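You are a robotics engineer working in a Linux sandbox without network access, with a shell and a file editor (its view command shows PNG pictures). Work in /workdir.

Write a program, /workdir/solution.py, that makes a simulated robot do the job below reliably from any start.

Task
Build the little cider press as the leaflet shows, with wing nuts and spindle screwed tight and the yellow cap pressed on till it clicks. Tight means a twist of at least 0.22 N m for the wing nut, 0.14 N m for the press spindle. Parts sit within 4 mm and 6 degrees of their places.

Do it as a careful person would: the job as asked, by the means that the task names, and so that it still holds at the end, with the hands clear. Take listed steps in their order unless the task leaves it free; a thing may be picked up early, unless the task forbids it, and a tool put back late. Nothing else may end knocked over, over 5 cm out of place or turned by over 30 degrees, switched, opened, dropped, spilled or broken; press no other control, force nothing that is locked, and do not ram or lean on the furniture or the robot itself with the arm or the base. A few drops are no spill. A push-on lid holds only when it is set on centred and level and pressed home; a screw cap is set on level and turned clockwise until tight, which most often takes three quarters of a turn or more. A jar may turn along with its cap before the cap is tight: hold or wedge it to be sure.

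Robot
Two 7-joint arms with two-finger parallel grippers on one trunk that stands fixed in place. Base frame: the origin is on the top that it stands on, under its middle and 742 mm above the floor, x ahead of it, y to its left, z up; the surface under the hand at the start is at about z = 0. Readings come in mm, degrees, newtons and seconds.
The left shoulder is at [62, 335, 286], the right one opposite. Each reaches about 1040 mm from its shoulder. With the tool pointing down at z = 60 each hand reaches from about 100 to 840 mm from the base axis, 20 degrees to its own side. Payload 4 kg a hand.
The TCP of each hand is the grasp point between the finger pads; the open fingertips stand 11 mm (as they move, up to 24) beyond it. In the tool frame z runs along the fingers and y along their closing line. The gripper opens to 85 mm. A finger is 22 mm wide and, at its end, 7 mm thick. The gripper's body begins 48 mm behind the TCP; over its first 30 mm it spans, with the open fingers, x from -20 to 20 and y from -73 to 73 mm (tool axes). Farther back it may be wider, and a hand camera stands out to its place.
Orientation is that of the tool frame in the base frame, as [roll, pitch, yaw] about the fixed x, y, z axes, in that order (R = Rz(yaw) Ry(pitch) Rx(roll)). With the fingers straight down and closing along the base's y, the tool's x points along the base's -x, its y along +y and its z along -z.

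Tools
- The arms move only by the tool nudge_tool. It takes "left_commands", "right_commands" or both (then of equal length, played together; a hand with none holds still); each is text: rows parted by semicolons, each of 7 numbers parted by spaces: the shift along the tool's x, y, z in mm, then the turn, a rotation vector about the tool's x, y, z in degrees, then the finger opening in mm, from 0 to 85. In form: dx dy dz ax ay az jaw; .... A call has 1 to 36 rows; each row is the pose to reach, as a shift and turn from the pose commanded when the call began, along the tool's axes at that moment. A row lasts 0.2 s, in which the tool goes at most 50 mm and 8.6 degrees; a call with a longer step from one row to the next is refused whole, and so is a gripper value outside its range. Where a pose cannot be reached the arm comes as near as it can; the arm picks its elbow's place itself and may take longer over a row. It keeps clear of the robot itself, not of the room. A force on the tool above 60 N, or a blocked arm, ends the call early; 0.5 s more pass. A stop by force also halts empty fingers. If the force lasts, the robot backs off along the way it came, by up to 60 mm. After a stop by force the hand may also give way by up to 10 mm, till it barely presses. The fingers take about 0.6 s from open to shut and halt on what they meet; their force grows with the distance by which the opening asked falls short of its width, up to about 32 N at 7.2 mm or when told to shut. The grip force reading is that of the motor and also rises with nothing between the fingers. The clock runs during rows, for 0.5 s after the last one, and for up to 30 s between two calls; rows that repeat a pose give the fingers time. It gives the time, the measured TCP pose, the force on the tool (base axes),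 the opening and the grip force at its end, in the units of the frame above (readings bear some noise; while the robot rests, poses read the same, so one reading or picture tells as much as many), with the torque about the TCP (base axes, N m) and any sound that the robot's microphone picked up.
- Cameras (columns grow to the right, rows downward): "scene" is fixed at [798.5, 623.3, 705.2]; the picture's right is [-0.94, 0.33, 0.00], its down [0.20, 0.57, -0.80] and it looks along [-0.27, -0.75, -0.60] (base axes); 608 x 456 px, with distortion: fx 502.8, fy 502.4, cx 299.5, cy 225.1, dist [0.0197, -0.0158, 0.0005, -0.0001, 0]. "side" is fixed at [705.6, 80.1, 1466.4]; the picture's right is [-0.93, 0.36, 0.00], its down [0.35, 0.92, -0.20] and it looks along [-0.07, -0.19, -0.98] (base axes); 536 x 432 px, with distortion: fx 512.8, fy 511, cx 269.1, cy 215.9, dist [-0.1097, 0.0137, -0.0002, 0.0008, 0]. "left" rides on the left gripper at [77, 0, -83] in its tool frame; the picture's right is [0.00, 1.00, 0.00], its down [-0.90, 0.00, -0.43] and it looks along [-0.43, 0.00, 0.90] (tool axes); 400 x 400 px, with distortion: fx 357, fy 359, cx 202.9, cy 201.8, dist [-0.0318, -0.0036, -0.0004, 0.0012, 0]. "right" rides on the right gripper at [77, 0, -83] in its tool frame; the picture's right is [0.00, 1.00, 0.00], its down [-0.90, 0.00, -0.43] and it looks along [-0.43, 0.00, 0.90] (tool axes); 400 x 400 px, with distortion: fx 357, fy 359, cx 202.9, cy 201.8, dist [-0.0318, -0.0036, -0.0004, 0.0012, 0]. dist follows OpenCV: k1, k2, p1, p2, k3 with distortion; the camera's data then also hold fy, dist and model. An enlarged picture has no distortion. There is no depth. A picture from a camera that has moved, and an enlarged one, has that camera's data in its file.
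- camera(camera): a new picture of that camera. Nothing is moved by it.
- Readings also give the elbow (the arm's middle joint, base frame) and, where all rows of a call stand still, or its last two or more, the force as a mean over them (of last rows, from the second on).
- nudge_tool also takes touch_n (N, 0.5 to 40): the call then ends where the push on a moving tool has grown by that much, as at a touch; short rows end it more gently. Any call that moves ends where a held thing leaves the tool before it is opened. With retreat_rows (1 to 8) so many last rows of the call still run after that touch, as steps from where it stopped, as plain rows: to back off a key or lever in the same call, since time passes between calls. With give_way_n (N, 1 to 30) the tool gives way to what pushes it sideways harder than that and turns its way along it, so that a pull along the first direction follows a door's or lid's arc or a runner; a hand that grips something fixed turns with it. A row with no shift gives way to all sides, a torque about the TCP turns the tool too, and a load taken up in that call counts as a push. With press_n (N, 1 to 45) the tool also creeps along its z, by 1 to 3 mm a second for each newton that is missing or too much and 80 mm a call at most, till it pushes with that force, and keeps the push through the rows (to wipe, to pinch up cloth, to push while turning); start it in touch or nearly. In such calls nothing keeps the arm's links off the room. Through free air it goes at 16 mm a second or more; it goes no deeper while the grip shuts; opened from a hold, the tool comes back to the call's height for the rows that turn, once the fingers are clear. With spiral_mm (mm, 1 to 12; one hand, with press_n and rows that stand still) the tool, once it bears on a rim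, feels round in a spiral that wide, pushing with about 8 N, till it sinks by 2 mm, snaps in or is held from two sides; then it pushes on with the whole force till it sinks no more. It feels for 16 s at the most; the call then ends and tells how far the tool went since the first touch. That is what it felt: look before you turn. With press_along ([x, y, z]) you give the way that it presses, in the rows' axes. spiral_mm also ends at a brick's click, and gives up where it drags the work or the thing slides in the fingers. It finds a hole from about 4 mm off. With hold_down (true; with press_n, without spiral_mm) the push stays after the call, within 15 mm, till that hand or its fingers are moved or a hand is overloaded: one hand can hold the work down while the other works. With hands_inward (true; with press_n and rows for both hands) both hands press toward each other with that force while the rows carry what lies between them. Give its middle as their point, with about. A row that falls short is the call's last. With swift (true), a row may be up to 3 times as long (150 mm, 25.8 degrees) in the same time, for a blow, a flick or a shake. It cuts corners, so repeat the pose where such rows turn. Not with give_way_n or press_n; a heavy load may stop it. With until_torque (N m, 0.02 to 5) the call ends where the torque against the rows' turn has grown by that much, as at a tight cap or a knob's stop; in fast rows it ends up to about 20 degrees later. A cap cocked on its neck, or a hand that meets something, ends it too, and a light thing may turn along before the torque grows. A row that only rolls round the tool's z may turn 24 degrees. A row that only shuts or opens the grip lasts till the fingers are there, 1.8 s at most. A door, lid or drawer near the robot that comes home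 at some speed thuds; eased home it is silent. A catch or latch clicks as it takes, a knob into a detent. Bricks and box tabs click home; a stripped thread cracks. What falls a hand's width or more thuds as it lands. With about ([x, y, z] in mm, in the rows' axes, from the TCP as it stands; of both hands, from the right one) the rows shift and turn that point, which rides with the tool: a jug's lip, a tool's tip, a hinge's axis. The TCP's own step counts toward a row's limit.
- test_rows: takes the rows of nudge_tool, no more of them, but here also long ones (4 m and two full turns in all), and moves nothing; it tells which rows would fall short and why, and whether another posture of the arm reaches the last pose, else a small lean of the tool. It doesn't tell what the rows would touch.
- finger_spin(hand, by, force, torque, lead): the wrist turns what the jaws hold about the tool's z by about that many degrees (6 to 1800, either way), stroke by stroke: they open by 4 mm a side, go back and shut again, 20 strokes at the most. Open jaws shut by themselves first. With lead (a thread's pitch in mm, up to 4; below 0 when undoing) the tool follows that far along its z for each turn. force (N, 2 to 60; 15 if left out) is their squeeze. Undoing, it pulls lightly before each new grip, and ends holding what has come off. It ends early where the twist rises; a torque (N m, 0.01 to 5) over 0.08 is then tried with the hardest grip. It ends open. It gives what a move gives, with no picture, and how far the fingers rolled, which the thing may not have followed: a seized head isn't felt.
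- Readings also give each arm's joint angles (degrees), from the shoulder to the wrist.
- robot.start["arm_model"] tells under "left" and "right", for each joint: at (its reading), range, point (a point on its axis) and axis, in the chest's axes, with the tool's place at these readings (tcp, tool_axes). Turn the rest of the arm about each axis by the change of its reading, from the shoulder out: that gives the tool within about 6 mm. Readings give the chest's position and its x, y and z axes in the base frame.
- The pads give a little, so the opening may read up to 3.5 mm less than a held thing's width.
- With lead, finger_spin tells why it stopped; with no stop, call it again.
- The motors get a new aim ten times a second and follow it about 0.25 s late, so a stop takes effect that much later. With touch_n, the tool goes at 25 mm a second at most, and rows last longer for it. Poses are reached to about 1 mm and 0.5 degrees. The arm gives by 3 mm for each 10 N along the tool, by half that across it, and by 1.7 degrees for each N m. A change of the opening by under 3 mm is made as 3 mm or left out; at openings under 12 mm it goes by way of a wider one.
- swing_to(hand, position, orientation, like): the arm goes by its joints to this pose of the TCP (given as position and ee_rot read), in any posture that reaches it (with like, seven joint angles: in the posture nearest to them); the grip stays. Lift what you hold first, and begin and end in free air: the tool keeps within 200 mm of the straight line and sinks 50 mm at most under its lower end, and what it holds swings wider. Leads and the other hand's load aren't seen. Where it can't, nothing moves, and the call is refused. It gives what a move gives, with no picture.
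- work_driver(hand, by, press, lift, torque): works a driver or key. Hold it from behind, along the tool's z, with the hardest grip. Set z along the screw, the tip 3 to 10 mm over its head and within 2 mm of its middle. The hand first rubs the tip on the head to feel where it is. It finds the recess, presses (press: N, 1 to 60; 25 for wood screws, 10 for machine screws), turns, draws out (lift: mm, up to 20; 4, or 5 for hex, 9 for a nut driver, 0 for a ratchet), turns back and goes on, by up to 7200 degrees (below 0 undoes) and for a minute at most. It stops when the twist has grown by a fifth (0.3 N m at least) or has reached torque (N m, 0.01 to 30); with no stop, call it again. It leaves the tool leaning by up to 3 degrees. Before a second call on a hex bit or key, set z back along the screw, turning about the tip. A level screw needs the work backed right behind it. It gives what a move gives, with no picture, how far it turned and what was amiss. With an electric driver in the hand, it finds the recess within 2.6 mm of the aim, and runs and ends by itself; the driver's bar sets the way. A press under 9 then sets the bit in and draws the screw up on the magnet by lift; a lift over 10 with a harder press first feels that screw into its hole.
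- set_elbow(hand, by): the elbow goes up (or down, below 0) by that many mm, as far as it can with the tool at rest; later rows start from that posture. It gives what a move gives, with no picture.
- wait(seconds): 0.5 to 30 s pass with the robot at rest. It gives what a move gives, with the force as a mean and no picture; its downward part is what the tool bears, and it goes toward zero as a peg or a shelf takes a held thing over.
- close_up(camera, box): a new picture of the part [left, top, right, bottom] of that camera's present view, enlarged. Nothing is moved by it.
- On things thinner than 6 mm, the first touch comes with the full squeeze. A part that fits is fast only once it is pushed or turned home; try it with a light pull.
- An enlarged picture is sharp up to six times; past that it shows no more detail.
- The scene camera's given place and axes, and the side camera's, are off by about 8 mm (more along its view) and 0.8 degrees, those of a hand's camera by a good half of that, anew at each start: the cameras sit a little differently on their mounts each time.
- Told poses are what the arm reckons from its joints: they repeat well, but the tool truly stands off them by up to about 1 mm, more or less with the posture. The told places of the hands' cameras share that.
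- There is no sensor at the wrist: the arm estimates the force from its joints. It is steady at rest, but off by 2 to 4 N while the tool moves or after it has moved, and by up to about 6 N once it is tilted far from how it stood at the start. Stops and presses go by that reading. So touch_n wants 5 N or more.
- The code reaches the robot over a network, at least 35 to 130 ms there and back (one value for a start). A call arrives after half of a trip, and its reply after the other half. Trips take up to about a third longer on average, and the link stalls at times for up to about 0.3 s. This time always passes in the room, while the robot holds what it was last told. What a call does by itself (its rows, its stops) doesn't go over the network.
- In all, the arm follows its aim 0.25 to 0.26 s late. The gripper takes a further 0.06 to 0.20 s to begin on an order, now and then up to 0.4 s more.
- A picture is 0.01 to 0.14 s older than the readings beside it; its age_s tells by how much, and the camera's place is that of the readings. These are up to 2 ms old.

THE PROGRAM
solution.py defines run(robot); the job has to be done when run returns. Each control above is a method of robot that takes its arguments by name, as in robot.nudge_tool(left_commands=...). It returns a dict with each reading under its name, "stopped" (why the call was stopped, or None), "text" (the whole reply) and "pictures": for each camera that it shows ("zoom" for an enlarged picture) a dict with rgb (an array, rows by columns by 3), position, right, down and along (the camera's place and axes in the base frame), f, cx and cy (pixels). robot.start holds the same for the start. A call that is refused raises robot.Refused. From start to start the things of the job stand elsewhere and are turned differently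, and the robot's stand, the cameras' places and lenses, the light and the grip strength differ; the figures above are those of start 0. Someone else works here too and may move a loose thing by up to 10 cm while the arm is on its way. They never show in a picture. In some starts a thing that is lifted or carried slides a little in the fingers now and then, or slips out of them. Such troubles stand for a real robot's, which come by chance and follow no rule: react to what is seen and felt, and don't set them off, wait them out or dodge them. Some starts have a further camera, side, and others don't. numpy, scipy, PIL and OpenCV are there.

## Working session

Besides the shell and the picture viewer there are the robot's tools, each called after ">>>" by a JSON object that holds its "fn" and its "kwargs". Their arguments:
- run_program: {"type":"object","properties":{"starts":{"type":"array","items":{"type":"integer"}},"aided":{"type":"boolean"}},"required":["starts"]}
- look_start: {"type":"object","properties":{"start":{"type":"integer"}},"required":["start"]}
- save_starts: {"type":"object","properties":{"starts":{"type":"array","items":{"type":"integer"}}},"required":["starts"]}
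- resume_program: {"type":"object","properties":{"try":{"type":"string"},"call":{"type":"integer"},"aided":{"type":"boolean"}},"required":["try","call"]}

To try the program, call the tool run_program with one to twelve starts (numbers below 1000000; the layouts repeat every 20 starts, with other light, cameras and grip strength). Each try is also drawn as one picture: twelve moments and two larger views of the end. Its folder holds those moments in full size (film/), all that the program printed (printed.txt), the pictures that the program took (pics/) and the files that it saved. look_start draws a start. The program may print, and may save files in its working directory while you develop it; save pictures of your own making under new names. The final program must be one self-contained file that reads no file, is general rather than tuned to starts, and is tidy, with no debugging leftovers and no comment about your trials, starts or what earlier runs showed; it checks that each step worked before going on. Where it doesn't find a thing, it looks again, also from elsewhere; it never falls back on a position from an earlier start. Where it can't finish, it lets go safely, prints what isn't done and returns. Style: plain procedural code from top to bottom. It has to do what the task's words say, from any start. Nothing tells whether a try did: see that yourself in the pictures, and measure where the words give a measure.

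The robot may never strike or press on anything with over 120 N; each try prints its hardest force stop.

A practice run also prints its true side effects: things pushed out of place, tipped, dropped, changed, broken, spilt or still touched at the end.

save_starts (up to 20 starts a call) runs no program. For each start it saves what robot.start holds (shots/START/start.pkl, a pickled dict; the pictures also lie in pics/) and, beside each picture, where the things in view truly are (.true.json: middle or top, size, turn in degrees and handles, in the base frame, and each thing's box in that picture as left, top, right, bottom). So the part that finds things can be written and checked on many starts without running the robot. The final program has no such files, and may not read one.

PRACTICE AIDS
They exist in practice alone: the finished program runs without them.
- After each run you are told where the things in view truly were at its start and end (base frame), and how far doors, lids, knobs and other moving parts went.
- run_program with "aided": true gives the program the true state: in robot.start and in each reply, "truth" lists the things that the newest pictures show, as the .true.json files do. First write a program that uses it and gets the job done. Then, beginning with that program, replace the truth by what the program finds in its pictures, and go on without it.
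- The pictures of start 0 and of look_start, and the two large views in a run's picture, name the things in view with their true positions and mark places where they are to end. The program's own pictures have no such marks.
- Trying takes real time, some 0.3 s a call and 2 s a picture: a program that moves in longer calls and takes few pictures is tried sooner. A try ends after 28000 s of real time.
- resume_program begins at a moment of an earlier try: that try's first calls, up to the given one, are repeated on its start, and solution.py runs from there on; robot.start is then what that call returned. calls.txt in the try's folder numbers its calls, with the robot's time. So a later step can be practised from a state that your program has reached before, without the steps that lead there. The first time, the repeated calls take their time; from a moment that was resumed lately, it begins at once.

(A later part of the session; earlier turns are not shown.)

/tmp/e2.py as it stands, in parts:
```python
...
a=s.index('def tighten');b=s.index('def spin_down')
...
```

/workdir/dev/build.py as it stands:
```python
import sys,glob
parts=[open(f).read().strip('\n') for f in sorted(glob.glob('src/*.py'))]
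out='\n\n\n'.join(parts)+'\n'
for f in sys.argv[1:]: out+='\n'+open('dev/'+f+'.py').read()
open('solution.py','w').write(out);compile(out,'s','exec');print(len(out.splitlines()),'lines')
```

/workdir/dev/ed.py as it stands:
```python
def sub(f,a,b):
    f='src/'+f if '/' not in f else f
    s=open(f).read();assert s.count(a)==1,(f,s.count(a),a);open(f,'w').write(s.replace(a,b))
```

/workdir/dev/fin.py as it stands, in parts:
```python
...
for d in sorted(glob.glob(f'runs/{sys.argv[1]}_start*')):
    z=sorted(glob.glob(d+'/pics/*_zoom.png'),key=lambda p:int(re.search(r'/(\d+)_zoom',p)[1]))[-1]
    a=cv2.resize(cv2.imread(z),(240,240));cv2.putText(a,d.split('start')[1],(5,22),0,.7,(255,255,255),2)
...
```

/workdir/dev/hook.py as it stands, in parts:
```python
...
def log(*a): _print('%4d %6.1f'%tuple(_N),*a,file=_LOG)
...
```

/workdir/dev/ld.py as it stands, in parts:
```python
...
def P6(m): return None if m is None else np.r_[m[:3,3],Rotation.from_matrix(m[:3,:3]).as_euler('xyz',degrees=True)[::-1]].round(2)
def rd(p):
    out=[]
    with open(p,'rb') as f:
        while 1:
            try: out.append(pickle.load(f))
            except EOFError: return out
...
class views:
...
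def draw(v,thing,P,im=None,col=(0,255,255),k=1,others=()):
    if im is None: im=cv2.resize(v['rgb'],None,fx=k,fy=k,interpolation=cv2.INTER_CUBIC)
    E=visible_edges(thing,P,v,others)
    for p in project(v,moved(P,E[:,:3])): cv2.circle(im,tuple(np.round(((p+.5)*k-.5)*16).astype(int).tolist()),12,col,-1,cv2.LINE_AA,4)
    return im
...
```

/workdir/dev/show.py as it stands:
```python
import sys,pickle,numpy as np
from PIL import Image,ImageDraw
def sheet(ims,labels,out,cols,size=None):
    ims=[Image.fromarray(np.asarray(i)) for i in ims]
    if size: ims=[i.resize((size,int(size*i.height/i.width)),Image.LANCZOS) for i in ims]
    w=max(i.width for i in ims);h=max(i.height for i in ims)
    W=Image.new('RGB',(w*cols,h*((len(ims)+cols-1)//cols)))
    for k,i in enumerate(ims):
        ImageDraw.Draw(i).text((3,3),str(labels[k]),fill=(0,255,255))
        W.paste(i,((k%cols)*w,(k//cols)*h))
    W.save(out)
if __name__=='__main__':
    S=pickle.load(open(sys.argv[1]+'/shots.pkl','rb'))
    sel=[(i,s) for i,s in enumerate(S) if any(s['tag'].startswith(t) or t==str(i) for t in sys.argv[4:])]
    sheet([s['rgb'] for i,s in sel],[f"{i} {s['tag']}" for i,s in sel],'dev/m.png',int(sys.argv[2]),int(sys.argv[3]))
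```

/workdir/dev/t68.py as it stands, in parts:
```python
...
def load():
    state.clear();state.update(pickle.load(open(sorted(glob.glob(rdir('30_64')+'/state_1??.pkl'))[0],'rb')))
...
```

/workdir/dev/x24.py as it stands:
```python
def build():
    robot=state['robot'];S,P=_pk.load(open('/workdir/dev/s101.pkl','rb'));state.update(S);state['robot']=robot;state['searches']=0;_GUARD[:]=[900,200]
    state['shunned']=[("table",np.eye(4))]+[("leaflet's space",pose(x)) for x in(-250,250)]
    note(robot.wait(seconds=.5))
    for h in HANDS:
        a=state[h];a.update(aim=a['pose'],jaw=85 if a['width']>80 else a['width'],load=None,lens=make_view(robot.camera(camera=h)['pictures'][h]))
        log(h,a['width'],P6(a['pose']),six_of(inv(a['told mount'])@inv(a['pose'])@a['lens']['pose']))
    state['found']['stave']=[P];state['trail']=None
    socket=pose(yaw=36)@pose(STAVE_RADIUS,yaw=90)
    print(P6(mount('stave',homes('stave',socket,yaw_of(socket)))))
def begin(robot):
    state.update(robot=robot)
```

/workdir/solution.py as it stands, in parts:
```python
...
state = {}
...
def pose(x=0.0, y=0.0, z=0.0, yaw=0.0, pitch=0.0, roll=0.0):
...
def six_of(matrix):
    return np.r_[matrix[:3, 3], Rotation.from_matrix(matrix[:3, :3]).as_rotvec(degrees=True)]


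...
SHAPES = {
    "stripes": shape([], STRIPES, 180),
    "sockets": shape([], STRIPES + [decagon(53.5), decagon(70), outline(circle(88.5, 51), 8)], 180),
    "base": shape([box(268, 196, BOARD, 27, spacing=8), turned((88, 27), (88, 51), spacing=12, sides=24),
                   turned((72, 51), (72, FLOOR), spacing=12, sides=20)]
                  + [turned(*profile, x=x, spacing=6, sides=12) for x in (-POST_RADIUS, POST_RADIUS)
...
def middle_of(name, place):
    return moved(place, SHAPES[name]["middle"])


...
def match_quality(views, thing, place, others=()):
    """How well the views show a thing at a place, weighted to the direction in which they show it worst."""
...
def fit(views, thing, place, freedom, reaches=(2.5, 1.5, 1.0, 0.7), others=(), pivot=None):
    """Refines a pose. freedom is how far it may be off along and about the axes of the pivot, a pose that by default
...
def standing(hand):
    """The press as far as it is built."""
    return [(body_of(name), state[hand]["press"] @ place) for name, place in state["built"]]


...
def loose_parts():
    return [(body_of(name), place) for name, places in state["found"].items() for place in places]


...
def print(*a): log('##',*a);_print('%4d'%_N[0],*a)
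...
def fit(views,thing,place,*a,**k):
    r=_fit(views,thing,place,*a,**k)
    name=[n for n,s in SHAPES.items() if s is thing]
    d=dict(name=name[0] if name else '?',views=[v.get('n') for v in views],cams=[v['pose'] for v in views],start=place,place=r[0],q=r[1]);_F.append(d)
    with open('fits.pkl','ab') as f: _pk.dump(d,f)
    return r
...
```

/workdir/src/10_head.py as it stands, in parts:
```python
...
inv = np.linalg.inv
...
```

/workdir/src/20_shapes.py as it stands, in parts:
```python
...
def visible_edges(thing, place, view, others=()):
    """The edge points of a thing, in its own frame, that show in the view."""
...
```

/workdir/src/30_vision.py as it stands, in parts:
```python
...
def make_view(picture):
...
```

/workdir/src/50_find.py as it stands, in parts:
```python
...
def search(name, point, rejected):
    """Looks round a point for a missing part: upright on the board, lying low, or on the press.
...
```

```bash
cd /workdir && sed -n 404,492p solution.py; sed -n 858,898p solution.py; cat > dev/t85.py <<'E'
exec(open('dev/ld.py').read())
V=views('39_101');state.update(pickle.load(open('runs/039_start101/state.pkl','rb')));F=rd('runs/039_start101/fits.pkl')
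S,P0=pickle.load(open('dev/s101.pkl','rb'))
ims=[];T=SHAPES['stave']
for vs in ([4,5,6],):
    f=max([f for f in F if f['views']==vs],key=lambda f:f['q']);print(P6(f['place']),middle_of('stave',f['place']),f['q'])
    ims+=[draw(V[k],T,f['place']) for k in vs]
    Q=pose(10.5,-1)@P0;r=fit([V[k] for k in vs],T,Q,(3,3,3,6,6,6),(3,2,1.2),standing('left')+loose_parts());print('from truth',P6(r[0]),middle_of('stave',r[0]),r[1],[match_quality([V[k]],T,r[0],standing('left')) for k in vs])
    ims+=[V[k]['rgb'] for k in vs]
    for k in vs: print(V[k]['pose'][:3,3],V[k]['pose'][:3,2])
sheet(ims,[4,5,6]*2,'dev/m.png',3)
E
timeout 200 python3 dev/t85.py
```

```text
    return pixels, along[..., ::-1] * [-1, 1] / (norm(along, axis=-1, keepdims=True) + 1e-9)


def agreement(view, places, edges, blur=0.8):
    """How well edges lie on the picture's edges at each of the places: near 1 if they do, near 0 if not."""
    if len(edges) == 0:
        return np.zeros((len(places), 1))
    if ("field", blur) not in view:
        view["field", blur] = edge_field(view["image"], blur)
    pixels, normals = picture_edges(view, places, edges)
    field, nx, ny = sample(view["field", blur], pixels), normals[..., 0], normals[..., 1]
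    return (field[..., 0] * (nx * nx - ny * ny) + field[..., 1] * 2 * nx * ny) * in_picture(view, pixels)


def match_quality(views, thing, place, others=()):
    """How well the views show a thing at a place, weighted to the direction in which they show it worst."""
    merit, weight = 0.0, 1e-6
    for view in views:
        edges = visible_edges(thing, place, view, others)
        values, normals = agreement(view, place[None], edges)[0], picture_edges(view, place, edges)[1]
        if len(edges):
            shares = (normals @ circle(1, 0, sides=12)[:6, :2].T) ** 2
            merit += 0.4 * values.sum() + 0.6 * len(edges) * np.min(values @ shares / (shares.sum(axis=0) + 1))
        weight += max(len(edges), 0.4 * len(visible_edges(thing, place, view)) if others else 0)
    return merit / max(weight, 25)


def mottling(views, thing, place, others):
    """How much the colour varies inside a thing's outline."""
    points = moved(place, thing["middle"] + np.vstack([(thing["points"] - thing["middle"]) * share for share in (0.2, 0.6)]))
    spreads = []
    for view in views:
        pixels = project(view, points)
        pixels = pixels[in_picture(view, pixels) & ~hidden(points, view["pose"][:3, 3], view["fingers"] + others)]
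        if len(pixels) > 10:
            colours = sample(view["image"], pixels[None])[0]
            spreads.append(norm(colours - np.median(colours, axis=0), axis=1).mean())
    return np.median(spreads or [0])


def edge_matches(view, thing, place, reach, others=()):
    """For each visible edge point, the nearest strong picture edge within reach mm."""
    edges = visible_edges(thing, place, view, others)
    if len(edges) == 0:
        return np.zeros((0, 3)), np.zeros((0, 2)), np.zeros((0, 2)), np.zeros(0)
    pixels, normals = picture_edges(view, place, edges)
    scale = view["f"] / norm(moved(place, edges[:, :3]) - view["pose"][:3, 3], axis=1)
    span = max(2.0, reach * scale.mean())
    steps = np.arange(-np.ceil(span) - 1, np.ceil(span) + 1.01, 0.5)
    grid = pixels[:, None] + normals[:, None] * steps[:, None]
    profile = np.mean([sample(view["image"], grid + k * (normals[:, ::-1] * [1, -1])[:, None]) for k in range(-2, 3)], axis=0)
    slope = norm(profile[:, 2:] - profile[:, :-2], axis=2)
    before, here, after, steps = slope[:, :-2], slope[:, 1:-1], slope[:, 2:], steps[2:-2]
    merit = np.sqrt(here) * (here >= np.maximum(before, after)) * np.exp(-(steps / span) ** 2)
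    best = np.arange(len(edges)), merit.argmax(axis=1)
    offset = steps[best[1]] + 0.25 * (after[best] - before[best]) / (2 * here[best] - before[best] - after[best] + 1e-6)
    good = (merit[best] > 0) & (here[best] > 1.0)
    weight = np.minimum(here[best] / 4, 1) / scale
    return edges[good, :3], (pixels + normals * offset[:, None])[good], normals[good], weight[good]


def misfit(view, place, matches):
    """About the distances in mm between edge points and the picture edges matched to them."""
    points, pixels, normals, weight = matches
    return np.sum((project(view, moved(place, points)) - pixels) * normals, axis=1) * weight


def fit(views, thing, place, freedom, reaches=(2.5, 1.5, 1.0, 0.7), others=(), pivot=None):
    """Refines a pose. freedom is how far it may be off along and about the axes of the pivot, a pose that by default
    is level and at the thing's middle. A solid thing may also look a little larger or smaller than its shape."""
    pivot = pose(*moved(place, thing["middle"])) if pivot is None else pivot
    rest, change = inv(pivot) @ place, np.zeros(7)

    def placed(values, swell=0.012 * bool(thing["solids"])):
        size = np.diag([1 + swell * values[6]] * 3 + [1])
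        size[:3, 3] = -swell * values[6] * thing["middle"]
        return pivot @ twist(values[:6] * freedom) @ rest @ size

    for reach in reaches:
        matches = [edge_matches(view, thing, placed(change), reach, others) for view in views]
        for _ in range(4):
            errors = np.array([np.concatenate([[]] + [misfit(view, nearby, found) for view, found in zip(views, matches)])
                               for nearby in map(placed, change + np.r_[np.zeros((1, 7)), 0.001 * np.eye(7)])])
            slopes = (errors[1:] - errors[0]) / 0.001
            weights = 1 / (1 + (errors[0] / (0.25 * reach)) ** 2) / 0.6 ** 2
            change -= np.linalg.solve(slopes * weights @ slopes.T + np.eye(7), slopes * weights @ errors[0] + change)
    return placed(change, 0), match_quality(views, thing, placed(change), others)




def viewpoint(hand, point, yaw, distance, lean=0.0):
    """The tool pose from which the camera looks at a point; a lean turns the view towards straight down."""
    tool = downward(0, 0, 0, yaw) @ pose(pitch=lean)
    camera = tool @ state[hand]["mount"]
    tool[:3, 3] = point - camera[:3, 3] - distance * camera[:3, 2]
    return tool


def is_screened(hand, tool, point, things):
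    """Whether the things hide a point from the hand's camera at a tool pose."""
    return hidden(point[None], (tool @ state[hand]["mount"])[:3, 3], things)[0]


def look_from(hand, tool, point=None, radius=None):
    """A list of the view from a tool pose; it is empty if the hand does not get there."""
    try:
        travel(use(hand), tool, 85)
    except Trouble:
        return []
    return [look(hand, point, radius)]


def look_around(hand, point, radius, count, lean=0):
    """Up to count views of what lies within the radius of a point, from sides as far apart as the arm can manage."""
    tools, views, things = [], [], fixed_things(hand) + loose_parts()
    for turn in (-115, -80, -40, 0, 40, 80, 115):
        options = (viewpoint(hand, point, azimuth(hand, pose(*point)) + turn, max(2 * radius, 230) + farther, lean + more)
                   for farther in (0, 70, 140) for more in (0, 12, -12, 24))
        options = [tool for tool in options if strain(hand, tool) < BARRED and abs(wrist_turn(hand, tool)) < 140
                   and lowest_of_hand(tool) > headway() and clearance(hand_shape(12, 85), tool, things) > 12]
        if options:
            tools.append(min(options, key=lambda tool: is_screened(hand, tool, point, standing(hand))))
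    tools.sort(key=lambda tool: wrist_turn(hand, tool) * np.sign(-wrist_turn(hand, state[hand]["aim"]) or 1))
    for k in np.unique(np.linspace(0, len(tools) - 1, count).round().astype(int)) if tools else ():
        views += look_from(hand, tools[k], point, radius)
    return views


# ---------------------------------------------------------------- finding the press
[ 695.92 -356.77    8.15   -1.95   -2.98   89.48] [ 694.11 -409.24    8.62] 0.3840519594671307
from truth [ 696.85 -356.67    2.15 -179.65    2.03  -86.15] [ 697.04 -409.05    5.68] 0.33234944991864535 [np.float64(0.22607541622374394), np.float64(0.4451544623941216), np.float64(0.3034731470221757)]
[ 645.75 -492.46  290.12] [ 0.17  0.28 -0.95]
[ 793.7  -420.24  289.67] [-0.32  0.04 -0.95]
[ 666.12 -316.73  290.04] [ 0.11 -0.31 -0.95]
```

View /workdir/dev/m.png

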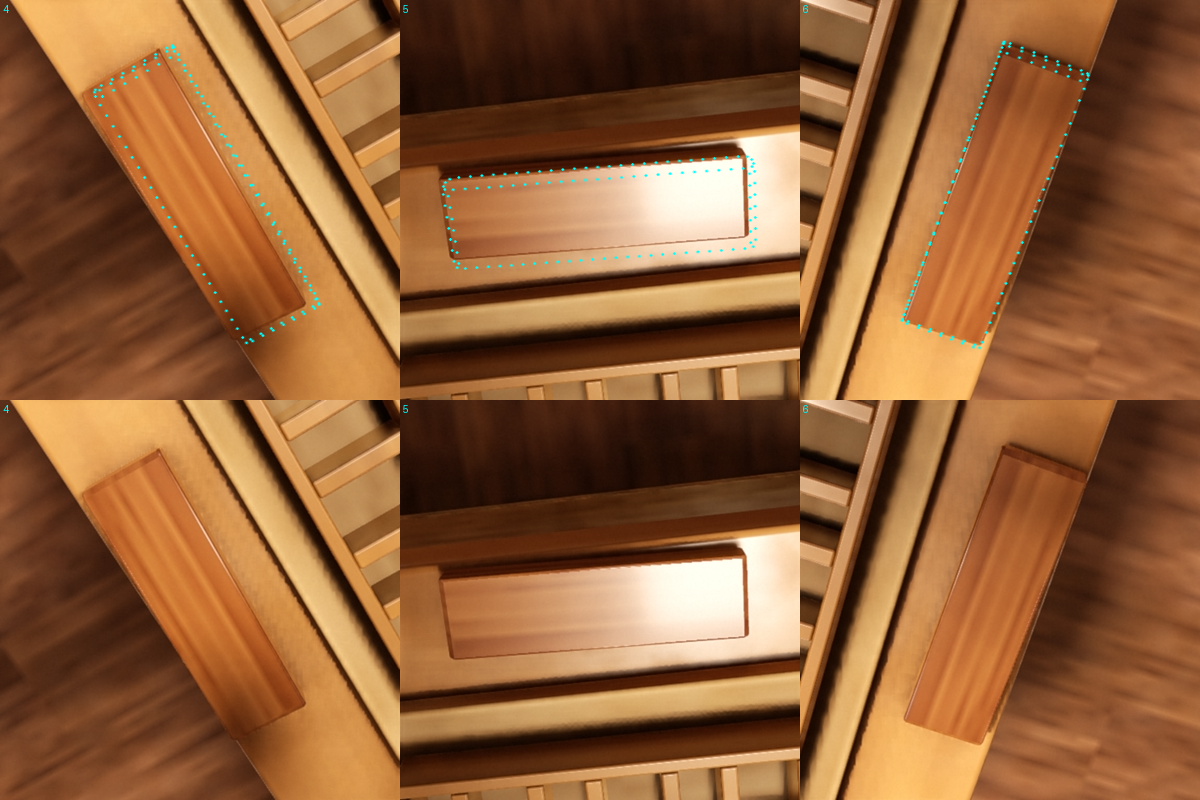

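```bash
cd /workdir && PYTHONPATH=dev python3 - <<'E'
from ed import sub
sub('dev/x24.py',"        log(h,a['width']","        told=inv(a['pose'])@a['lens']['pose'];a['mount']=told@inv(a['told mount'])@a['mount'];a['told mount']=told\n        log(h,a['width']")
sub('dev/x24.py',"[900,200]","[1700,200]")
E
python3 dev/build.py hook x24
```

```text
1808 lines
```

>>> {"fn": "resume_program", "kwargs": {"try": "038_start101", "call": 371}}

```text
start 101: the program ran to its end; ended at 1213 s after 201 calls; force stops 0; side effects: none; picture: runs/040_start101/film.png
truly, at the start (base frame, mm): oak stave middle [627.0, -530.0, 65.0], turned 90.0 degrees; oak stave middle [627.0, -484.0, 65.0], turned 90.0 degrees; oak stave middle [627.0, -438.0, 65.0], turned 90.0 degrees; oak stave middle [627.0, -392.0, 65.0], turned 90.0 degrees; oak stave middle [627.0, -346.0, 65.0], turned 90.0 degrees; oak stave middle [559.0, -530.0, 65.0], turned 90.0 degrees; oak stave middle [559.0, -484.0, 65.0], turned 90.0 degrees; oak stave middle [559.0, -438.0, 65.0], turned 90.0 degrees; oak stave middle [559.0, -392.0, 65.0], turned 90.0 degrees; oak stave middle [559.0, -346.0, 65.0], turned 90.0 degrees; steel hoop middle [430.0, -435.0, 24.0], turned 90.0 degrees; pressing plate middle [410.0, 85.0, 41.0], turned 90.0 degrees; pressing block middle [395.0, 220.0, 40.0], turned 90.0 degrees; cross beam middle [615.0, -145.0, 22.0], turned 90.0 degrees; press handle middle [515.0, 115.0, 19.0], turned 90.0 degrees; wing nut middle [605.0, 130.0, 24.0], turned 90.0 degrees
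truly, at the end (base frame, mm): oak stave middle [512.0, -164.0, 91.0], turned 162.0 degrees; oak stave middle [420.0, -194.0, 91.0], turned -126.0 degrees; oak stave middle [398.0, -164.0, 91.0], turned -162.0 degrees; oak stave middle [491.0, -193.0, 91.0], turned -54.0 degrees; oak stave middle [420.0, -96.0, 91.0], turned 126.0 degrees; oak stave middle [455.0, -205.0, 91.0], turned -90.0 degrees; oak stave middle [512.0, -127.0, 91.0], turned -162.0 degrees; oak stave middle [491.0, -97.0, 91.0], turned -126.0 degrees; oak stave middle [398.0, -127.0, 91.0], turned 163.0 degrees; oak stave middle [455.0, -85.0, 91.0], turned -90.0 degrees; steel hoop middle [430.0, -435.0, 24.0], turned 90.0 degrees; pressing plate middle [410.0, 85.0, 41.0], turned 90.0 degrees; pressing block middle [395.0, 220.0, 40.0], turned 90.0 degrees; cross beam middle [615.0, -145.0, 22.0], turned 90.0 degrees; press handle middle [515.0, 115.0, 19.0], turned 90.0 degrees; wing nut middle [605.0, 130.0, 24.0], turned 90.0 degrees
   8 Trying again: the stave lies where the fingers cannot get at it.
  74 Trying again: the stave is not home.
ile "solution.py", line 736, in follow
    reply = send(hand, poses[:21], jaw)
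  File "solution.py", line 1733, in send
    r=_send(hand,poses,jaw,**o);return r
  File "solution.py", line 713, in send
    reply = note(state["robot"].nudge_tool(**{hand + "_commands": text}, **options))
                 ~~~~~~~~~~~~~~~~~~~~~~~~~^^^^^^^^^^^^^^^^^^^^^^^^^^^^^^^^^^^^^^^^^
  File "solution.py", line 1780, in f
    if _tm.time()-_T0>_GUARD[0] or _N[0]>_GUARD[1]: raise RuntimeError('dev guard')
                                                    ^^^^^^^^^^^^^^^^^^^^^^^^^^^^^^^
RuntimeError: dev guard
```

```bash
cd /workdir; cut -c1-240 runs/040_start101/log.txt | head -36; sed -n '/^def measure_hold/,/^def roll/p' solution.py
```

```text
   2  682.5 left 85.0 [ 441.2  489.3  334.8   22.3    0.  -179.9] [ 0.  0.  0. -0. -0.  0.]
   3  682.5 right 85.0 [ 682.  -383.1  199.6  108.2   -6.1  179.9] [ 0.  0. -0.  0.  0. -0.]
   3  682.5 ===== stave real 3
   3  682.5 plan stave 2 goals None 
   3  682.5 plan stave 250 goals None cpu 5
   3  682.5 plan stave 2 goals None 
   3  682.5 plan stave 250 goals None cpu 5
   5  703.4   send feel<drag right 12 [ 686.1 -409.7   35.4    0.2    0.3  179.9] e [-0.6  0.4 -6.9 -0.1 -0.3 -0.2] F [-4.3 -0.4  2. ] T [ 0.36 -0.72  0.06] w 0.0 stopped in row 12 (right hand): touch  
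   7  706.5   send lift<drag right 2 [ 698.1 -409.4   77.2    0.2    0.2  180. ] e [-0.6  0.1  3.2 -0.  -0.2 -0.2] F [-0.5  2.6  2.1] T [-0.11 -0.11 -0.05] w 0.0   [-11.1, 58.2, -9.9, 55.3, 9.2, 67.3, 2.4]
   8  707.8 drag stave True trail [ 698.72 -409.3    12.35] 
   8  707.8 ## Trying again: the stave lies where the fingers cannot get at it.
   8  707.8 ===== stave real 39
  20  727.0 spot stave v[0, 1, 2, 3]  
  20  727.0 spot stave v[0, 1, 2, 3] 0.71[265, 242, 4, 91] cpu 20
  29  763.5 pin_down stave ([265, 243, 7, 89], array([ 698. , -461.8,    6. , -179.8,    0.3,   88.9])) v[4, 5, 6] best 0.53 raw 0.53 
  29  763.5 search stave [265. 244.  12.] True missing 0 cpu 26
  29  763.5 plan stave 2 goals right w30/46 grip [ -0.   19.5 113.6  90.   56.  180. ] tool [ 697.6 -348.6   27.8  -90.   -32.9 -179.6] joints [-20.2, 58.5, -43.2, 41.9, 29.9, 89.8, 101.3] 
  34  779.8 inspect right stave [ 696.9 -462.2    6.4 -179.4    0.2   88.9] d [ 1.1  0.4 -0.5  0.   0.4  0.1] v[7] q0.73 0.95 0.44 
  38  783.4 inspect right stave [ 696.8 -462.4    6.3 -179.4    0.2   88.9] d [ 0.1  0.3 -0.1  0.   0.   0. ] v[8] q1.02 1.02 0.47 
  44  794.7 measure_hold right stave w 30.0 d [-0.3 -0.7 -0.2 -0.1  0.   0.2] free [-0.5 -0.7 -0.1  0.1  0.1  0.3] v[9] q0.83 0.83 0.73 0.63 0.58 0.49 0.81 0.84 0.83 
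  46  797.8   send feel<lower right 6 [ 503.2 -209.9  170.8  -53.9   55.9 -179.9] e [-10.1   0.7  -7.   -0.    0.1  -0. ] F [-1.4  1.5  0.3] T [-0.06 -0.11 -0.13] w 30.0 stopped in row 6 (right hand): touch  
  49  799.7 measure_hold right stave w 30.0 d [-0.1 -0.3 -0.  -0.1  0.1  0.1] free [-0.4 -0.2  0.2  0.2  0.4  0.3] v[10] q0.79 0.79 0.79 0.68 0.80 0.49 0.80 0.79 0.74 
  51  802.8   send feel<lower right 6 [ 503.5 -209.4  171.1  -53.8   55.9 -179.8] e [-10.5   0.1  -6.9  -0.    0.   -0. ] F [-0.8  0.4  0.5] T [ 0.03 -0.01 -0.12] w 30.0 stopped in row 5 (right hand): touch  
  54  804.6 measure_hold right stave w 30.0 d [-0.1 -0.1  0.   0.   0.   0.1] free [-0.5 -0.   0.4  0.2  0.4  0.2] v[11] q0.78 0.79 0.76 0.72 0.71 0.65 0.81 0.73 0.73 
  56  807.8   send feel<lower right 6 [ 503.8 -208.8  171.   -53.8   55.9 -179.9] e [-10.6   0.3  -6.6  -0.1  -0.   -0. ] F [-0.3 -0.6  0.2] T [ 0.06 -0.09 -0.23] w 30.0 stopped in row 6 (right hand): touch  
  59  809.7 measure_hold right stave w 30.0 d [-0.1 -0.1  0.  -0.  -0.   0. ] free [-1.9 -0.1  1.8  0.1  1.4  0.1] v[12] q0.73 0.73 0.73 0.67 0.45 0.58 0.73 0.71 0.71 
  61  812.9 let_go stave in press frame [ 49.3  33.6  43.4 -53.8   0.1   0. ]
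  65  816.4 locate right stave [ 0.8 -0.2 -1.3 -0.3  0.2 -4.3] v[13] q0.59 0.58 0.60 
  74  833.4 locate right stave None v[14, 15, 16] q0.38 0.39 0.39 
  74  833.4 ## Trying again: the stave is not home.
  74  833.4 ===== stave real 213
  86  849.8 spot stave v[17, 18, 19, 20]  
  86  849.8 spot stave v[17, 18, 19, 20] 0.39[188, -82, 25, 90] 0.33[-66, 158, 35, 87] cpu 21
  95  888.4 pin_down stave None v[21, 22, 23] best 0.00 raw 0.14 cpu 4
 104  908.1 pin_down stave None v[24, 25, 26] best 0.00 raw 0.30 cpu 4
 104  908.1 spot stave v[17, 18, 19, 20] 0.25[133, 10, 179, 90] cpu 42
def measure_hold(hand):
    """Finds from a picture how the part lies in the fingers now: as before, or slid down and swung, or else
    shifted any way between the pads. Gives the view."""
    arm, name = state[hand], state[hand]["load"]
    thing = SHAPES[name]
    view = look(hand, middle_of(name, held_pose(hand)), thing["radius"] + 12)
    check_load(hand)
    tool, others = view["tool"], standing(hand)
    expected = tool @ inv(arm["grip"])
    pads = tool @ pose(z=fingertips(arm["width"]) - 6) @ pose(pitch=np.degrees(np.arctan2(-tool[2, 0], -tool[2, 2])))
    edges = visible_edges(thing, expected, view, others)
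    spin = bool(thing["period"]) or abs(expected[:3, 2] @ pads[:3, 2]) < 0.9
    place, quality = fit([view], thing, expected, (0.7, 0.7, 1.5, 0.7, 1, 0.7 * spin), others=others, pivot=pads)
    for aside, yaws, margin in (([0], [0], 0.1), (range(-8, 9, 2), (-6, 0, 6) if spin else [0], 0.18)):
        changes = itertools.product(aside, [0], range(-5, 15), yaws, range(-24, 25, 2))
        slides = pads @ np.array([pose(*change) for change in changes]) @ inv(pads) @ expected
        ranks = np.argsort(-agreement(view, slides, edges[::1 + len(edges) // 120], 2.0).mean(axis=1))
        freedom = (0.5 + max(aside) / 6, 0.7, 3, 1.5, 4, 2 * spin)
        slid, merit = best_fit([view], thing, slides[ranks[:25:6]], freedom, others=others, pivot=pads)
        if merit > quality + margin:
            place, quality = slid, merit
    if quality < 0.4 or not holds(hand, arm["pinch"]["width"]):
        raise Trouble(f"the {name} lies askew in the fingers")
    arm["grip"] = inv(place) @ tool
    return view


def tip_target(hand, point):
    """The aim that brings the middle of the held part's underside to a point, without turning the tool."""
    arm = state[hand]
    target = arm["aim"].copy()
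    target[:3, 3] = point + (arm["pose"] - held_pose(hand))[:3, 3]
    return target


def goal_error(hand, view, goal):
    """How far a view shows the goal to be off, going by the floor's stripes under a stave and by the spindle under the cap."""
    name, press = state[hand]["load"], state[hand]["press"]
    thing, place = (SHAPES["stripes"], press) if name == "stave" else (SHAPES["spindle"], press @ dict(state["built"])["spindle"])
    others = [(other, at) for other, at in standing(hand) if other is not thing] + [(SHAPES[name], held_pose(hand))]
    seen, quality = fit([view], thing, place, (1, 1, 0, 0, 0, 0.1), (1.2, 0.8), others)
    return (seen @ inv(place) @ goal - goal)[:3, 3] * (quality > 0.6)


def lower(hand, goal):
    """Lowers the held part into its place, as far as the fingers can follow it."""
    arm, name = state[hand], state[hand]["load"]
    part, width, hover = PARTS[name], arm["pinch"]["width"], PARTS[name]["mouth"] + 13
    room = hand_shape(width, width + 9)
    travel(hand, raised(goal @ arm["grip"], hover + 2))
    for x, y in ((0, 0), (0, 0), (0, 0.8), (0, -0.8), (1.2, 0), (-1.2, 0), (0, 1.6), (0, -1.6), (2.4, 0), (-2.4, 0)):
        for _ in range(3):
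            view = measure_hold(hand)
            turn = six_of(inv(goal) @ held_pose(hand))[3:]
            depth = next((depth for depth in np.arange(-3, part["mouth"], 0.5)
                          if clearance(room, raised(goal @ arm["grip"], depth), standing(hand)) > 1.2), BARRED)
            if depth > part["rest"] + 1 or strain(hand, goal @ arm["grip"]) >= BARRED:
                raise Trouble(f"the {name} cannot be set in as it lies in the fingers")
            if norm(turn) > 0.8:
                glide(hand, raised(goal @ arm["grip"], hover))
            if norm(turn) < 3:
                break
        point = moved(pose(*goal[:3, 3], heading(arm["pose"])), np.array([x, y, 0]))
        point += goal_error(hand, view, goal) if name in ("stave", "cap") else 0
        glide(hand, tip_target(hand, point + [0, 0, hover - 2]))
        feel(hand, tip_target(hand, point + [0, 0, depth]), 7)
        height = held_pose(hand)[2, 3] - goal[2, 3]
        if height < max(part["rest"], depth + 1):
            return
        lift(hand, hover - height)
        if height > part["mouth"] + 6:
            break
    raise Trouble(f"the {name} does not go in")


def insert(hand, goal):
    """Sets the held part in and lets it go. One that slips out right over its place may have fallen into it."""
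    arm, name = state[hand], state[hand]["load"]
    try:
        lower(hand, goal)
    except Trouble as trouble:
        if arm["load"] or norm((state["trail"] - middle_of(name, goal))[:2]) > 15:
            raise
        print(f"Looking whether it fell into its place: {trouble}.")
    state["trail"] = middle_of(name, goal)
    let_go(hand, arm["pinch"]["width"] + 9, stand_off(name, arm["pinch"], arm["grip"]) + 32)


def resting_place(hand, goals):
    """Where to set the held part down, if possible so that the next grip can take it to a goal or turn it farther up."""
    arm, name = state[hand], state[hand]["load"]
    rests, places = resting_goals(name, held_pose(hand)), []
    while len(places) < 10:
        place = best_goal(hand, name, arm["pinch"], arm["grip"], rests)[1]
        if place is None:
            break
        if not goals or plan(name, place, goals + [rest for rest in rests if tilt_of(rest[1]) < tilt_of(place) - 45]):
            return place
        places.append(place)
        tried = inv(arm["press"]) @ place
        rests = [(cost + 3 * (gap(rest, tried) < 60), rest) for cost, rest in rests if not np.allclose(rest, tried)]
    return (places + [arm["source"]])[0]


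def set_down(hand, goals=()):
    """Sets a part that is still held down on the board, or else on what is under it."""
    arm, name = state[hand], state[hand]["load"]
    if name:
        with contextlib.suppress(Trouble):
            travel(hand, raised(resting_place(hand, goals) @ arm["grip"], 30))
    if arm["load"]:
        feel(hand, raised(arm["aim"], -15 - lowest(name, held_pose(hand))), 6)
        state["trail"] = middle_of(name, held_pose(hand))
        let_go(hand, arm["pinch"]["opening"], stand_off(name, arm["pinch"], arm["grip"]) + 20)


def locate(views, hand, name, goal, low, high):
    """The pose of a part that has been let go between two heights above its goal, or None."""
    thing, others, starts = SHAPES[name], standing(hand), []
    for yaw in np.arange(0, thing["period"], 4) if name in ("nut", "spindle") else [0]:
        stack = np.array([raised(goal, z) @ pose(yaw=yaw) for z in np.arange(low, high + 0.1, 0.7)])
        scores = sum(agreement(view, stack, visible_edges(thing, stack[0], view, others), 1.5).mean(axis=1) for view in views)
        starts += [(scores[k], stack[k]) for k in np.argsort(-scores)[:2]]
    starts = [start for _, start in sorted(starts, key=lambda start: -start[0])[:6]] + [goal]
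    loose = 1.5 if name in ("hoop", "plate", "block") else 0.4
    place, quality = best_fit(views, thing, starts, (loose, loose, 2, 1, 1, 3 * bool(thing["period"])), others=others)
    return place if quality > 0.45 else None


# ---------------------------------------------------------------- making a part fast
# Each of these takes the hand that let the part go and the part's home, and gives its place in the press's frame.

def see_home(hand, name, home):
    """Looks whether a part that only has to be put in its place is home."""
    press, radius = state[hand]["press"], SHAPES[name]["radius"] + 10
    goal = press @ home
    middle = middle_of(name, goal) + [0, 0, SHAPES[name]["height"] / 5]
    for count in (0, 3) if name in ("stave", "handle") else (2, 3):
        views = look_around(hand, middle, radius, count, 10) if count else [look(hand, middle, radius)]
        place = locate(views, hand, name, goal, -2, PARTS[name]["mouth"] / 2 + 5) if views else None
        if place is not None and np.abs(six_of(inv(raised(goal, -0.7)) @ place)).max() < 3.7:
            return inv(press) @ pose(*place[:2, 3], goal[2, 3], yaw_of(place))
    raise Trouble(f"the {name} is not home")


def roll(hand, angle, jaw, **options):
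```

```bash
cd /workdir && cat > dev/t86.py <<'E'
exec(open('dev/ld.py').read())
V=views('40_101');state.update(pickle.load(open('runs/040_start101/state.pkl','rb')));F=rd('runs/040_start101/fits.pkl')
ims=[];T=SHAPES['stave'];O=standing('right');goal=state['right']['press']@pose(yaw=36)@pose(60,0,38,90)
for vs in ([13],[14,15,16]):
    f=max([f for f in F if f['views']==vs],key=lambda f:f['q']);print(P6(f['place']),f['q'],P6(goal))
    ims+=[draw(V[k],T,f['place'],others=O) for k in vs]
    for k in vs: print(k,V[k]['pose'][:3,3],V[k]['pose'][:3,2],match_quality([V[k]],T,f['place'],O),len(visible_edges(T,f['place'],V[k],O)),len(visible_edges(T,f['place'],V[k])), 'alone',fit([V[k]],T,goal,(.4,.4,2,1,1,3),others=O)[1])
ims+=[V[k]['rgb'] for k in (13,14,15,16)]
sheet(ims,[13,14,15,16]*2,'dev/m.png',4)
E
timeout 200 python3 dev/t86.py
```

```text
[ 490.94 -193.36   36.74 -148.41    0.23   -0.32] 0.6012361118502484 [ 491.7  -193.11   38.     35.94    0.      0.  ]
13 [ 596.32 -330.41  161.36] [-0.58  0.8  -0.16] 0.5849288929152329 88 100 alone 0.6010619837868548
[ 492.57 -194.     35.49 -144.57    0.34    0.95] 0.3936570045976584 [ 491.7  -193.11   38.     35.94    0.      0.  ]
14 [ 485.24 -252.04  334.33] [ 0.03  0.26 -0.97] 0.3276182127473973 96 122 alone 0.5140544862185482
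15 [ 547.99 -173.54  333.81] [-0.24 -0.08 -0.97] 0.17318471269430036 94 122 alone 0.3801898760011172
16 [ 450.92 -149.57  333.34] [ 0.18 -0.19 -0.97] 0.6880981361779066 76 93 alone 0.7505341031240582
```

View /workdir/dev/m.png

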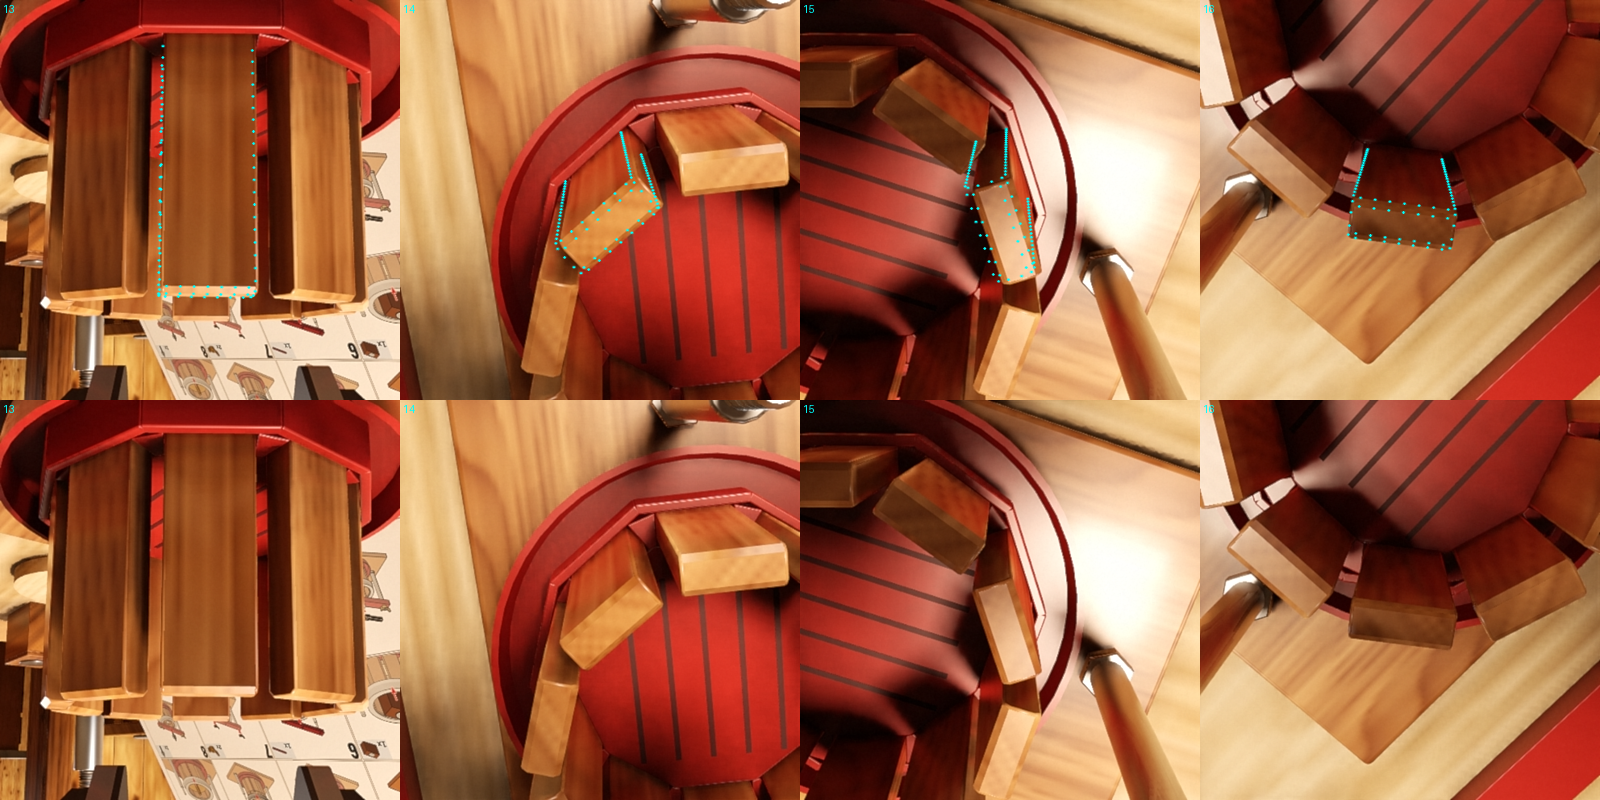

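```bash
cd /workdir && sed -n '/^def calibrate/,/^def find_press/p' solution.py; cat > dev/t87.py <<'E'
exec(open('dev/ld.py').read())
V=views('40_101');state.update(pickle.load(open('runs/040_start101/state.pkl','rb')))
T=SHAPES['stave'];O=standing('right');press=state['right']['press'];goal=press@pose(yaw=36)@pose(60,0,38,90)
print('mount corr',six_of(inv(state['right']['told mount'])@state['right']['mount']))
for k in (14,15,16):
    p,q=fit([V[k]],SHAPES['sockets'],press,(3,3,0.01,0.01,0.01,.5),(4,3,2,1.2,.8),O+[(T,goal)]);print(k,'floor',(p-press)[:3,3],q)
vs=[V[k] for k in (14,15,16)];R=[]
for a in (-2,0,2):
  for b in (-2,0,2):
    for z in (-1,2,5):
      p,q=fit(vs,T,goal@pose(0,0,z,0,a,b),(2,2,3,2,2,3),(3,2,1.2,.8),O);R.append((q,six_of(inv(goal)@p)))
for q,d in sorted(R,key=lambda r:-r[0])[:6]: print(round(q,2),d)
E
timeout 300 python3 dev/t87.py; grep -h "^ *[0-9]* *[0-9.]* calibrate" runs/030_*/log.txt | cut -c1-150 | head -24
```

```text
def calibrate(hand):
    """Fits the camera's mount and the press's pose, as this arm reckons it, to views of the floor's stripes."""
    arm, views, stripes = state[hand], [], SHAPES["stripes"]
    press = arm["press"]
    floor, middle = press[:3, 3] + [0, 0, FLOOR], azimuth(hand, press)
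    for turn, side in ((-90, 1), (-30, -1), (30, 1), (90, -1)):
        travel(hand, downward(*press[:2, 3], 262, middle + turn) @ pose(y=55 * side), 85)
        views.append(look(hand, floor, 75))
    glide(hand, downward(*press[:2, 3], 262, middle + 90))
    for turn in (90, 30, -30, -90):
        glide(hand, downward(*press[:2, 3], 170, middle + turn))
        views.append(look(hand, floor, 65))
    lift(hand, 90)
    spread = np.array([4, 4, 4, 0.5, 0.5, 0.5, 20, 20, 10])

    def placed(values):
        values = values * spread
        return arm["told mount"] @ twist(values[:6]), press @ pose(values[6], values[7], 0, values[8])

    def errors(values):
        mount, place = placed(values)
        return np.concatenate([misfit(dict(view, pose=view["tool"] @ mount), place, found) / 0.3
                               for view, found in zip(views, matches)] + [values])

    matches = []
    for view in views:
        rough = sweep([view], SHAPES["sockets"], [(pose(z=-18), np.arange(-3, 3.1, 1))], press, (22, 22), 1.2, 36)[0]
        matches.append(edge_matches(view, stripes, fit([view], stripes, rough, (2, 2, 5, 0.5, 0.5, 1), (1.2, 0.8))[0], 0.6))
    values = np.zeros(9)
    for _ in range(3):
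        values = least_squares(errors, values, loss="soft_l1").x
        mount, place = placed(values)
        for view in views:
            view["pose"] = view["tool"] @ mount
        matches = [edge_matches(view, stripes, place, 0.7) for view in views]
    if match_quality(views, stripes, place) < 0.5:
        return False
    arm.update(mount=mount, press=place)
    return True


def find_press():
mount corr [-5.1  -4.98 -1.19  0.46  0.03 -0.28]
14 floor [ 0.37 -0.21 -0.  ] 0.45268075837684935
15 floor [-0.02  0.08 -0.  ] 0.6723792738806149
16 floor [-1.04  1.82 -0.  ] 0.6894760713136756
0.37 [-0.37 -3.25 -0.89 -0.85 -0.16 -2.22]
0.37 [-3.51 -2.61 -2.14 -1.71  0.5  -0.67]
0.35 [-1.38 -1.71 -2.38 -1.21  0.63 -0.66]
0.35 [-1.5  -1.77 -2.5  -1.24  0.65 -0.43]
0.32 [-1.07 -1.03  0.14 -0.5   0.32 -1.48]
0.3 [-2.95 -1.12  2.96 -0.23 -0.15  0.3 ]
  35   52.0 calibrate right True [404.7 -94.9   0.  -90.1   0.    0. ] [-1.08 -2.76 -5.37 -0.09 -0.66  0.58] 
  63   91.6 calibrate left True [404.7 -94.7   0.  -90.1   0.    0. ] [-2.13  4.53 -0.74  0.03 -0.41  0.19] 
  35   50.5 calibrate right True [ 455.1 -145.1    0.   -89.8    0.     0. ] [ 4.64  2.03  3.77  0.07 -0.21 -0.56] 
  63   90.9 calibrate left True [ 455.  -145.1    0.   -89.9    0.     0. ] [ 0.5  -4.29 -8.9   0.06  0.36  0.16] 
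  36   56.2 calibrate left True [ 431.3   70.8    0.  -134.9    0.     0. ] [-2.08 -1.58 -6.95  0.01  0.5   0.17] 
  64   98.6 calibrate right True [ 431.6   71.2    0.  -135.1    0.     0. ] [ 0.31 -1.18 -1.   -0.21 -0.66 -0.2 ] 
  35   54.1 calibrate left True [ 431.8   70.1    0.  -134.9    0.     0. ] [-1.56 -3.48 -8.5  -0.43 -0.26  0.17] 
  63   95.5 calibrate right True [ 431.4   71.     0.  -135.     0.     0. ] [-0.28 -4.97  1.32  0.34  0.18  0.18] 
  35   50.7 calibrate right True [ 455.3 -144.5    0.   -90.     0.     0. ] [-1.02  2.76  0.96 -0.07  0.84  0.  ] 
  64   90.7 calibrate left True [ 455.5 -145.     0.   -89.9    0.     0. ] [ 4.2   0.39  4.37  0.31 -0.27 -0.05] 
  35   52.2 calibrate right True [ 455.7 -145.6    0.   -90.     0.     0. ] [ 2.77 -3.75 -3.45 -0.37 -0.23  0.27] 
  63   92.9 calibrate left True [ 454.4 -144.6    0.   -90.     0.     0. ] [ -5.42   3.88 -10.49  -0.34   0.46  -0.03] 
  35   50.5 calibrate right True [ 454.6 -145.1    0.   -90.     0.     0. ] [ 3.34  0.87  9.66 -0.2  -0.58 -0.18] 
  63   89.2 calibrate left True [ 454.8 -145.     0.   -89.9    0.     0. ] [-4.52 -3.69  1.97  0.34  0.05  0.25] 
  35   50.6 calibrate right True [ 455.1 -144.8    0.   -89.8    0.     0. ] [ 3.12  1.25  2.66 -0.04  0.29  0.08] 
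  63   89.2 calibrate left True [ 454.9 -145.2    0.   -89.8    0.     0. ] [ 2.04  2.61 -4.94  0.01 -0.46 -0.21] 
  35   51.5 calibrate right True [405.2 -94.4   0.  -90.1   0.    0. ] [ 3.44  2.39 -7.3  -0.21 -0.17  0.33] 
  63   91.9 calibrate left True [404.9 -94.7   0.  -90.    0.    0. ] [ 0.61 -1.97 -7.61  0.54  0.04  0.13] 
  35   51.3 calibrate left True [ 432.5   70.4    0.  -135.     0.     0. ] [  2.45   4.38 -13.04  -0.34   0.1   -0.05] 
  63   90.7 calibrate right True [ 431.3   70.5    0.  -135.     0.     0. ] [-0.37  1.69  2.86  0.05 -0.21 -0.5 ] 
  35   51.1 calibrate left True [ 431.3   70.6    0.  -135.1    0.     0. ] [ 2.37  6.51  0.82  0.23  0.17 -0.15] 
  63   90.7 calibrate right True [ 431.3   70.6    0.  -134.9    0.     0. ] [-0.16  3.41  1.35 -0.16  0.11 -0.01] 
  35   54.2 calibrate left True [ 431.4   70.4    0.  -134.9    0.     0. ] [ 3.25 -3.01  2.02 -1.03 -0.36 -0.3 ] 
  63   96.0 calibrate right True [ 431.3   71.1    0.  -135.1    0.     0. ] [-2.89  0.21 -0.09 -0.64 -0.3   0.19] 
```

```bash
cd /workdir && cat > dev/t88.py <<'E'
exec(open('dev/ld.py').read())
import json
V=views('40_101');st=pickle.load(open('runs/040_start101/state.pkl','rb'));d='runs/040_start101'
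P=sorted(glob.glob(d+'/pics/*_zoom.png'),key=lambda p:int(re.search(r'/(\d+)_',p.split('pics')[1])[1]));print(len(P),len(V))
P=P[-len(V):]
print('told',P6(st['right']['told mount']))
for k in (0,1,2,3,4,5,6,9,13,14,15,16):
    j=json.load(open(P[k].replace('.png','.json')));j['rgb']=cv2.imread(P[k])[...,::-1].copy();v=make_view(j)
    print(k,six_of(inv(st['right']['told mount'])@inv(V[k]['tool'])@v['pose']))
E
timeout 100 python3 dev/t88.py
```

```text
60 59
told [ 77.84   0.78 -83.5   90.04   0.16 -25.57]
0 [ 0.38 -0.06 -0.05 -0.    0.   -0.  ]
1 [-1.51 -0.76  0.04  0.    0.   -0.  ]
2 [-2.47  0.71  0.63 -0.    0.   -0.  ]
3 [-1.39  2.37  0.77  0.    0.   -0.  ]
4 [-1.29  2.05  1.06 -0.    0.   -0.  ]
5 [-2.2  -0.36  0.15 -0.    0.   -0.  ]
6 [ 0.26 -0.07  0.03  0.    0.    0.  ]
9 [-2.52  0.85  1.68 -0.   -0.    0.  ]
13 [-2.34  0.74  1.5  -0.    0.   -0.  ]
14 [-1.87  2.03  0.88 -0.    0.   -0.  ]
15 [-1.95 -0.84  0.28 -0.    0.    0.  ]
16 [ 0.6   0.78  0.06  0.   -0.   -0.  ]
```

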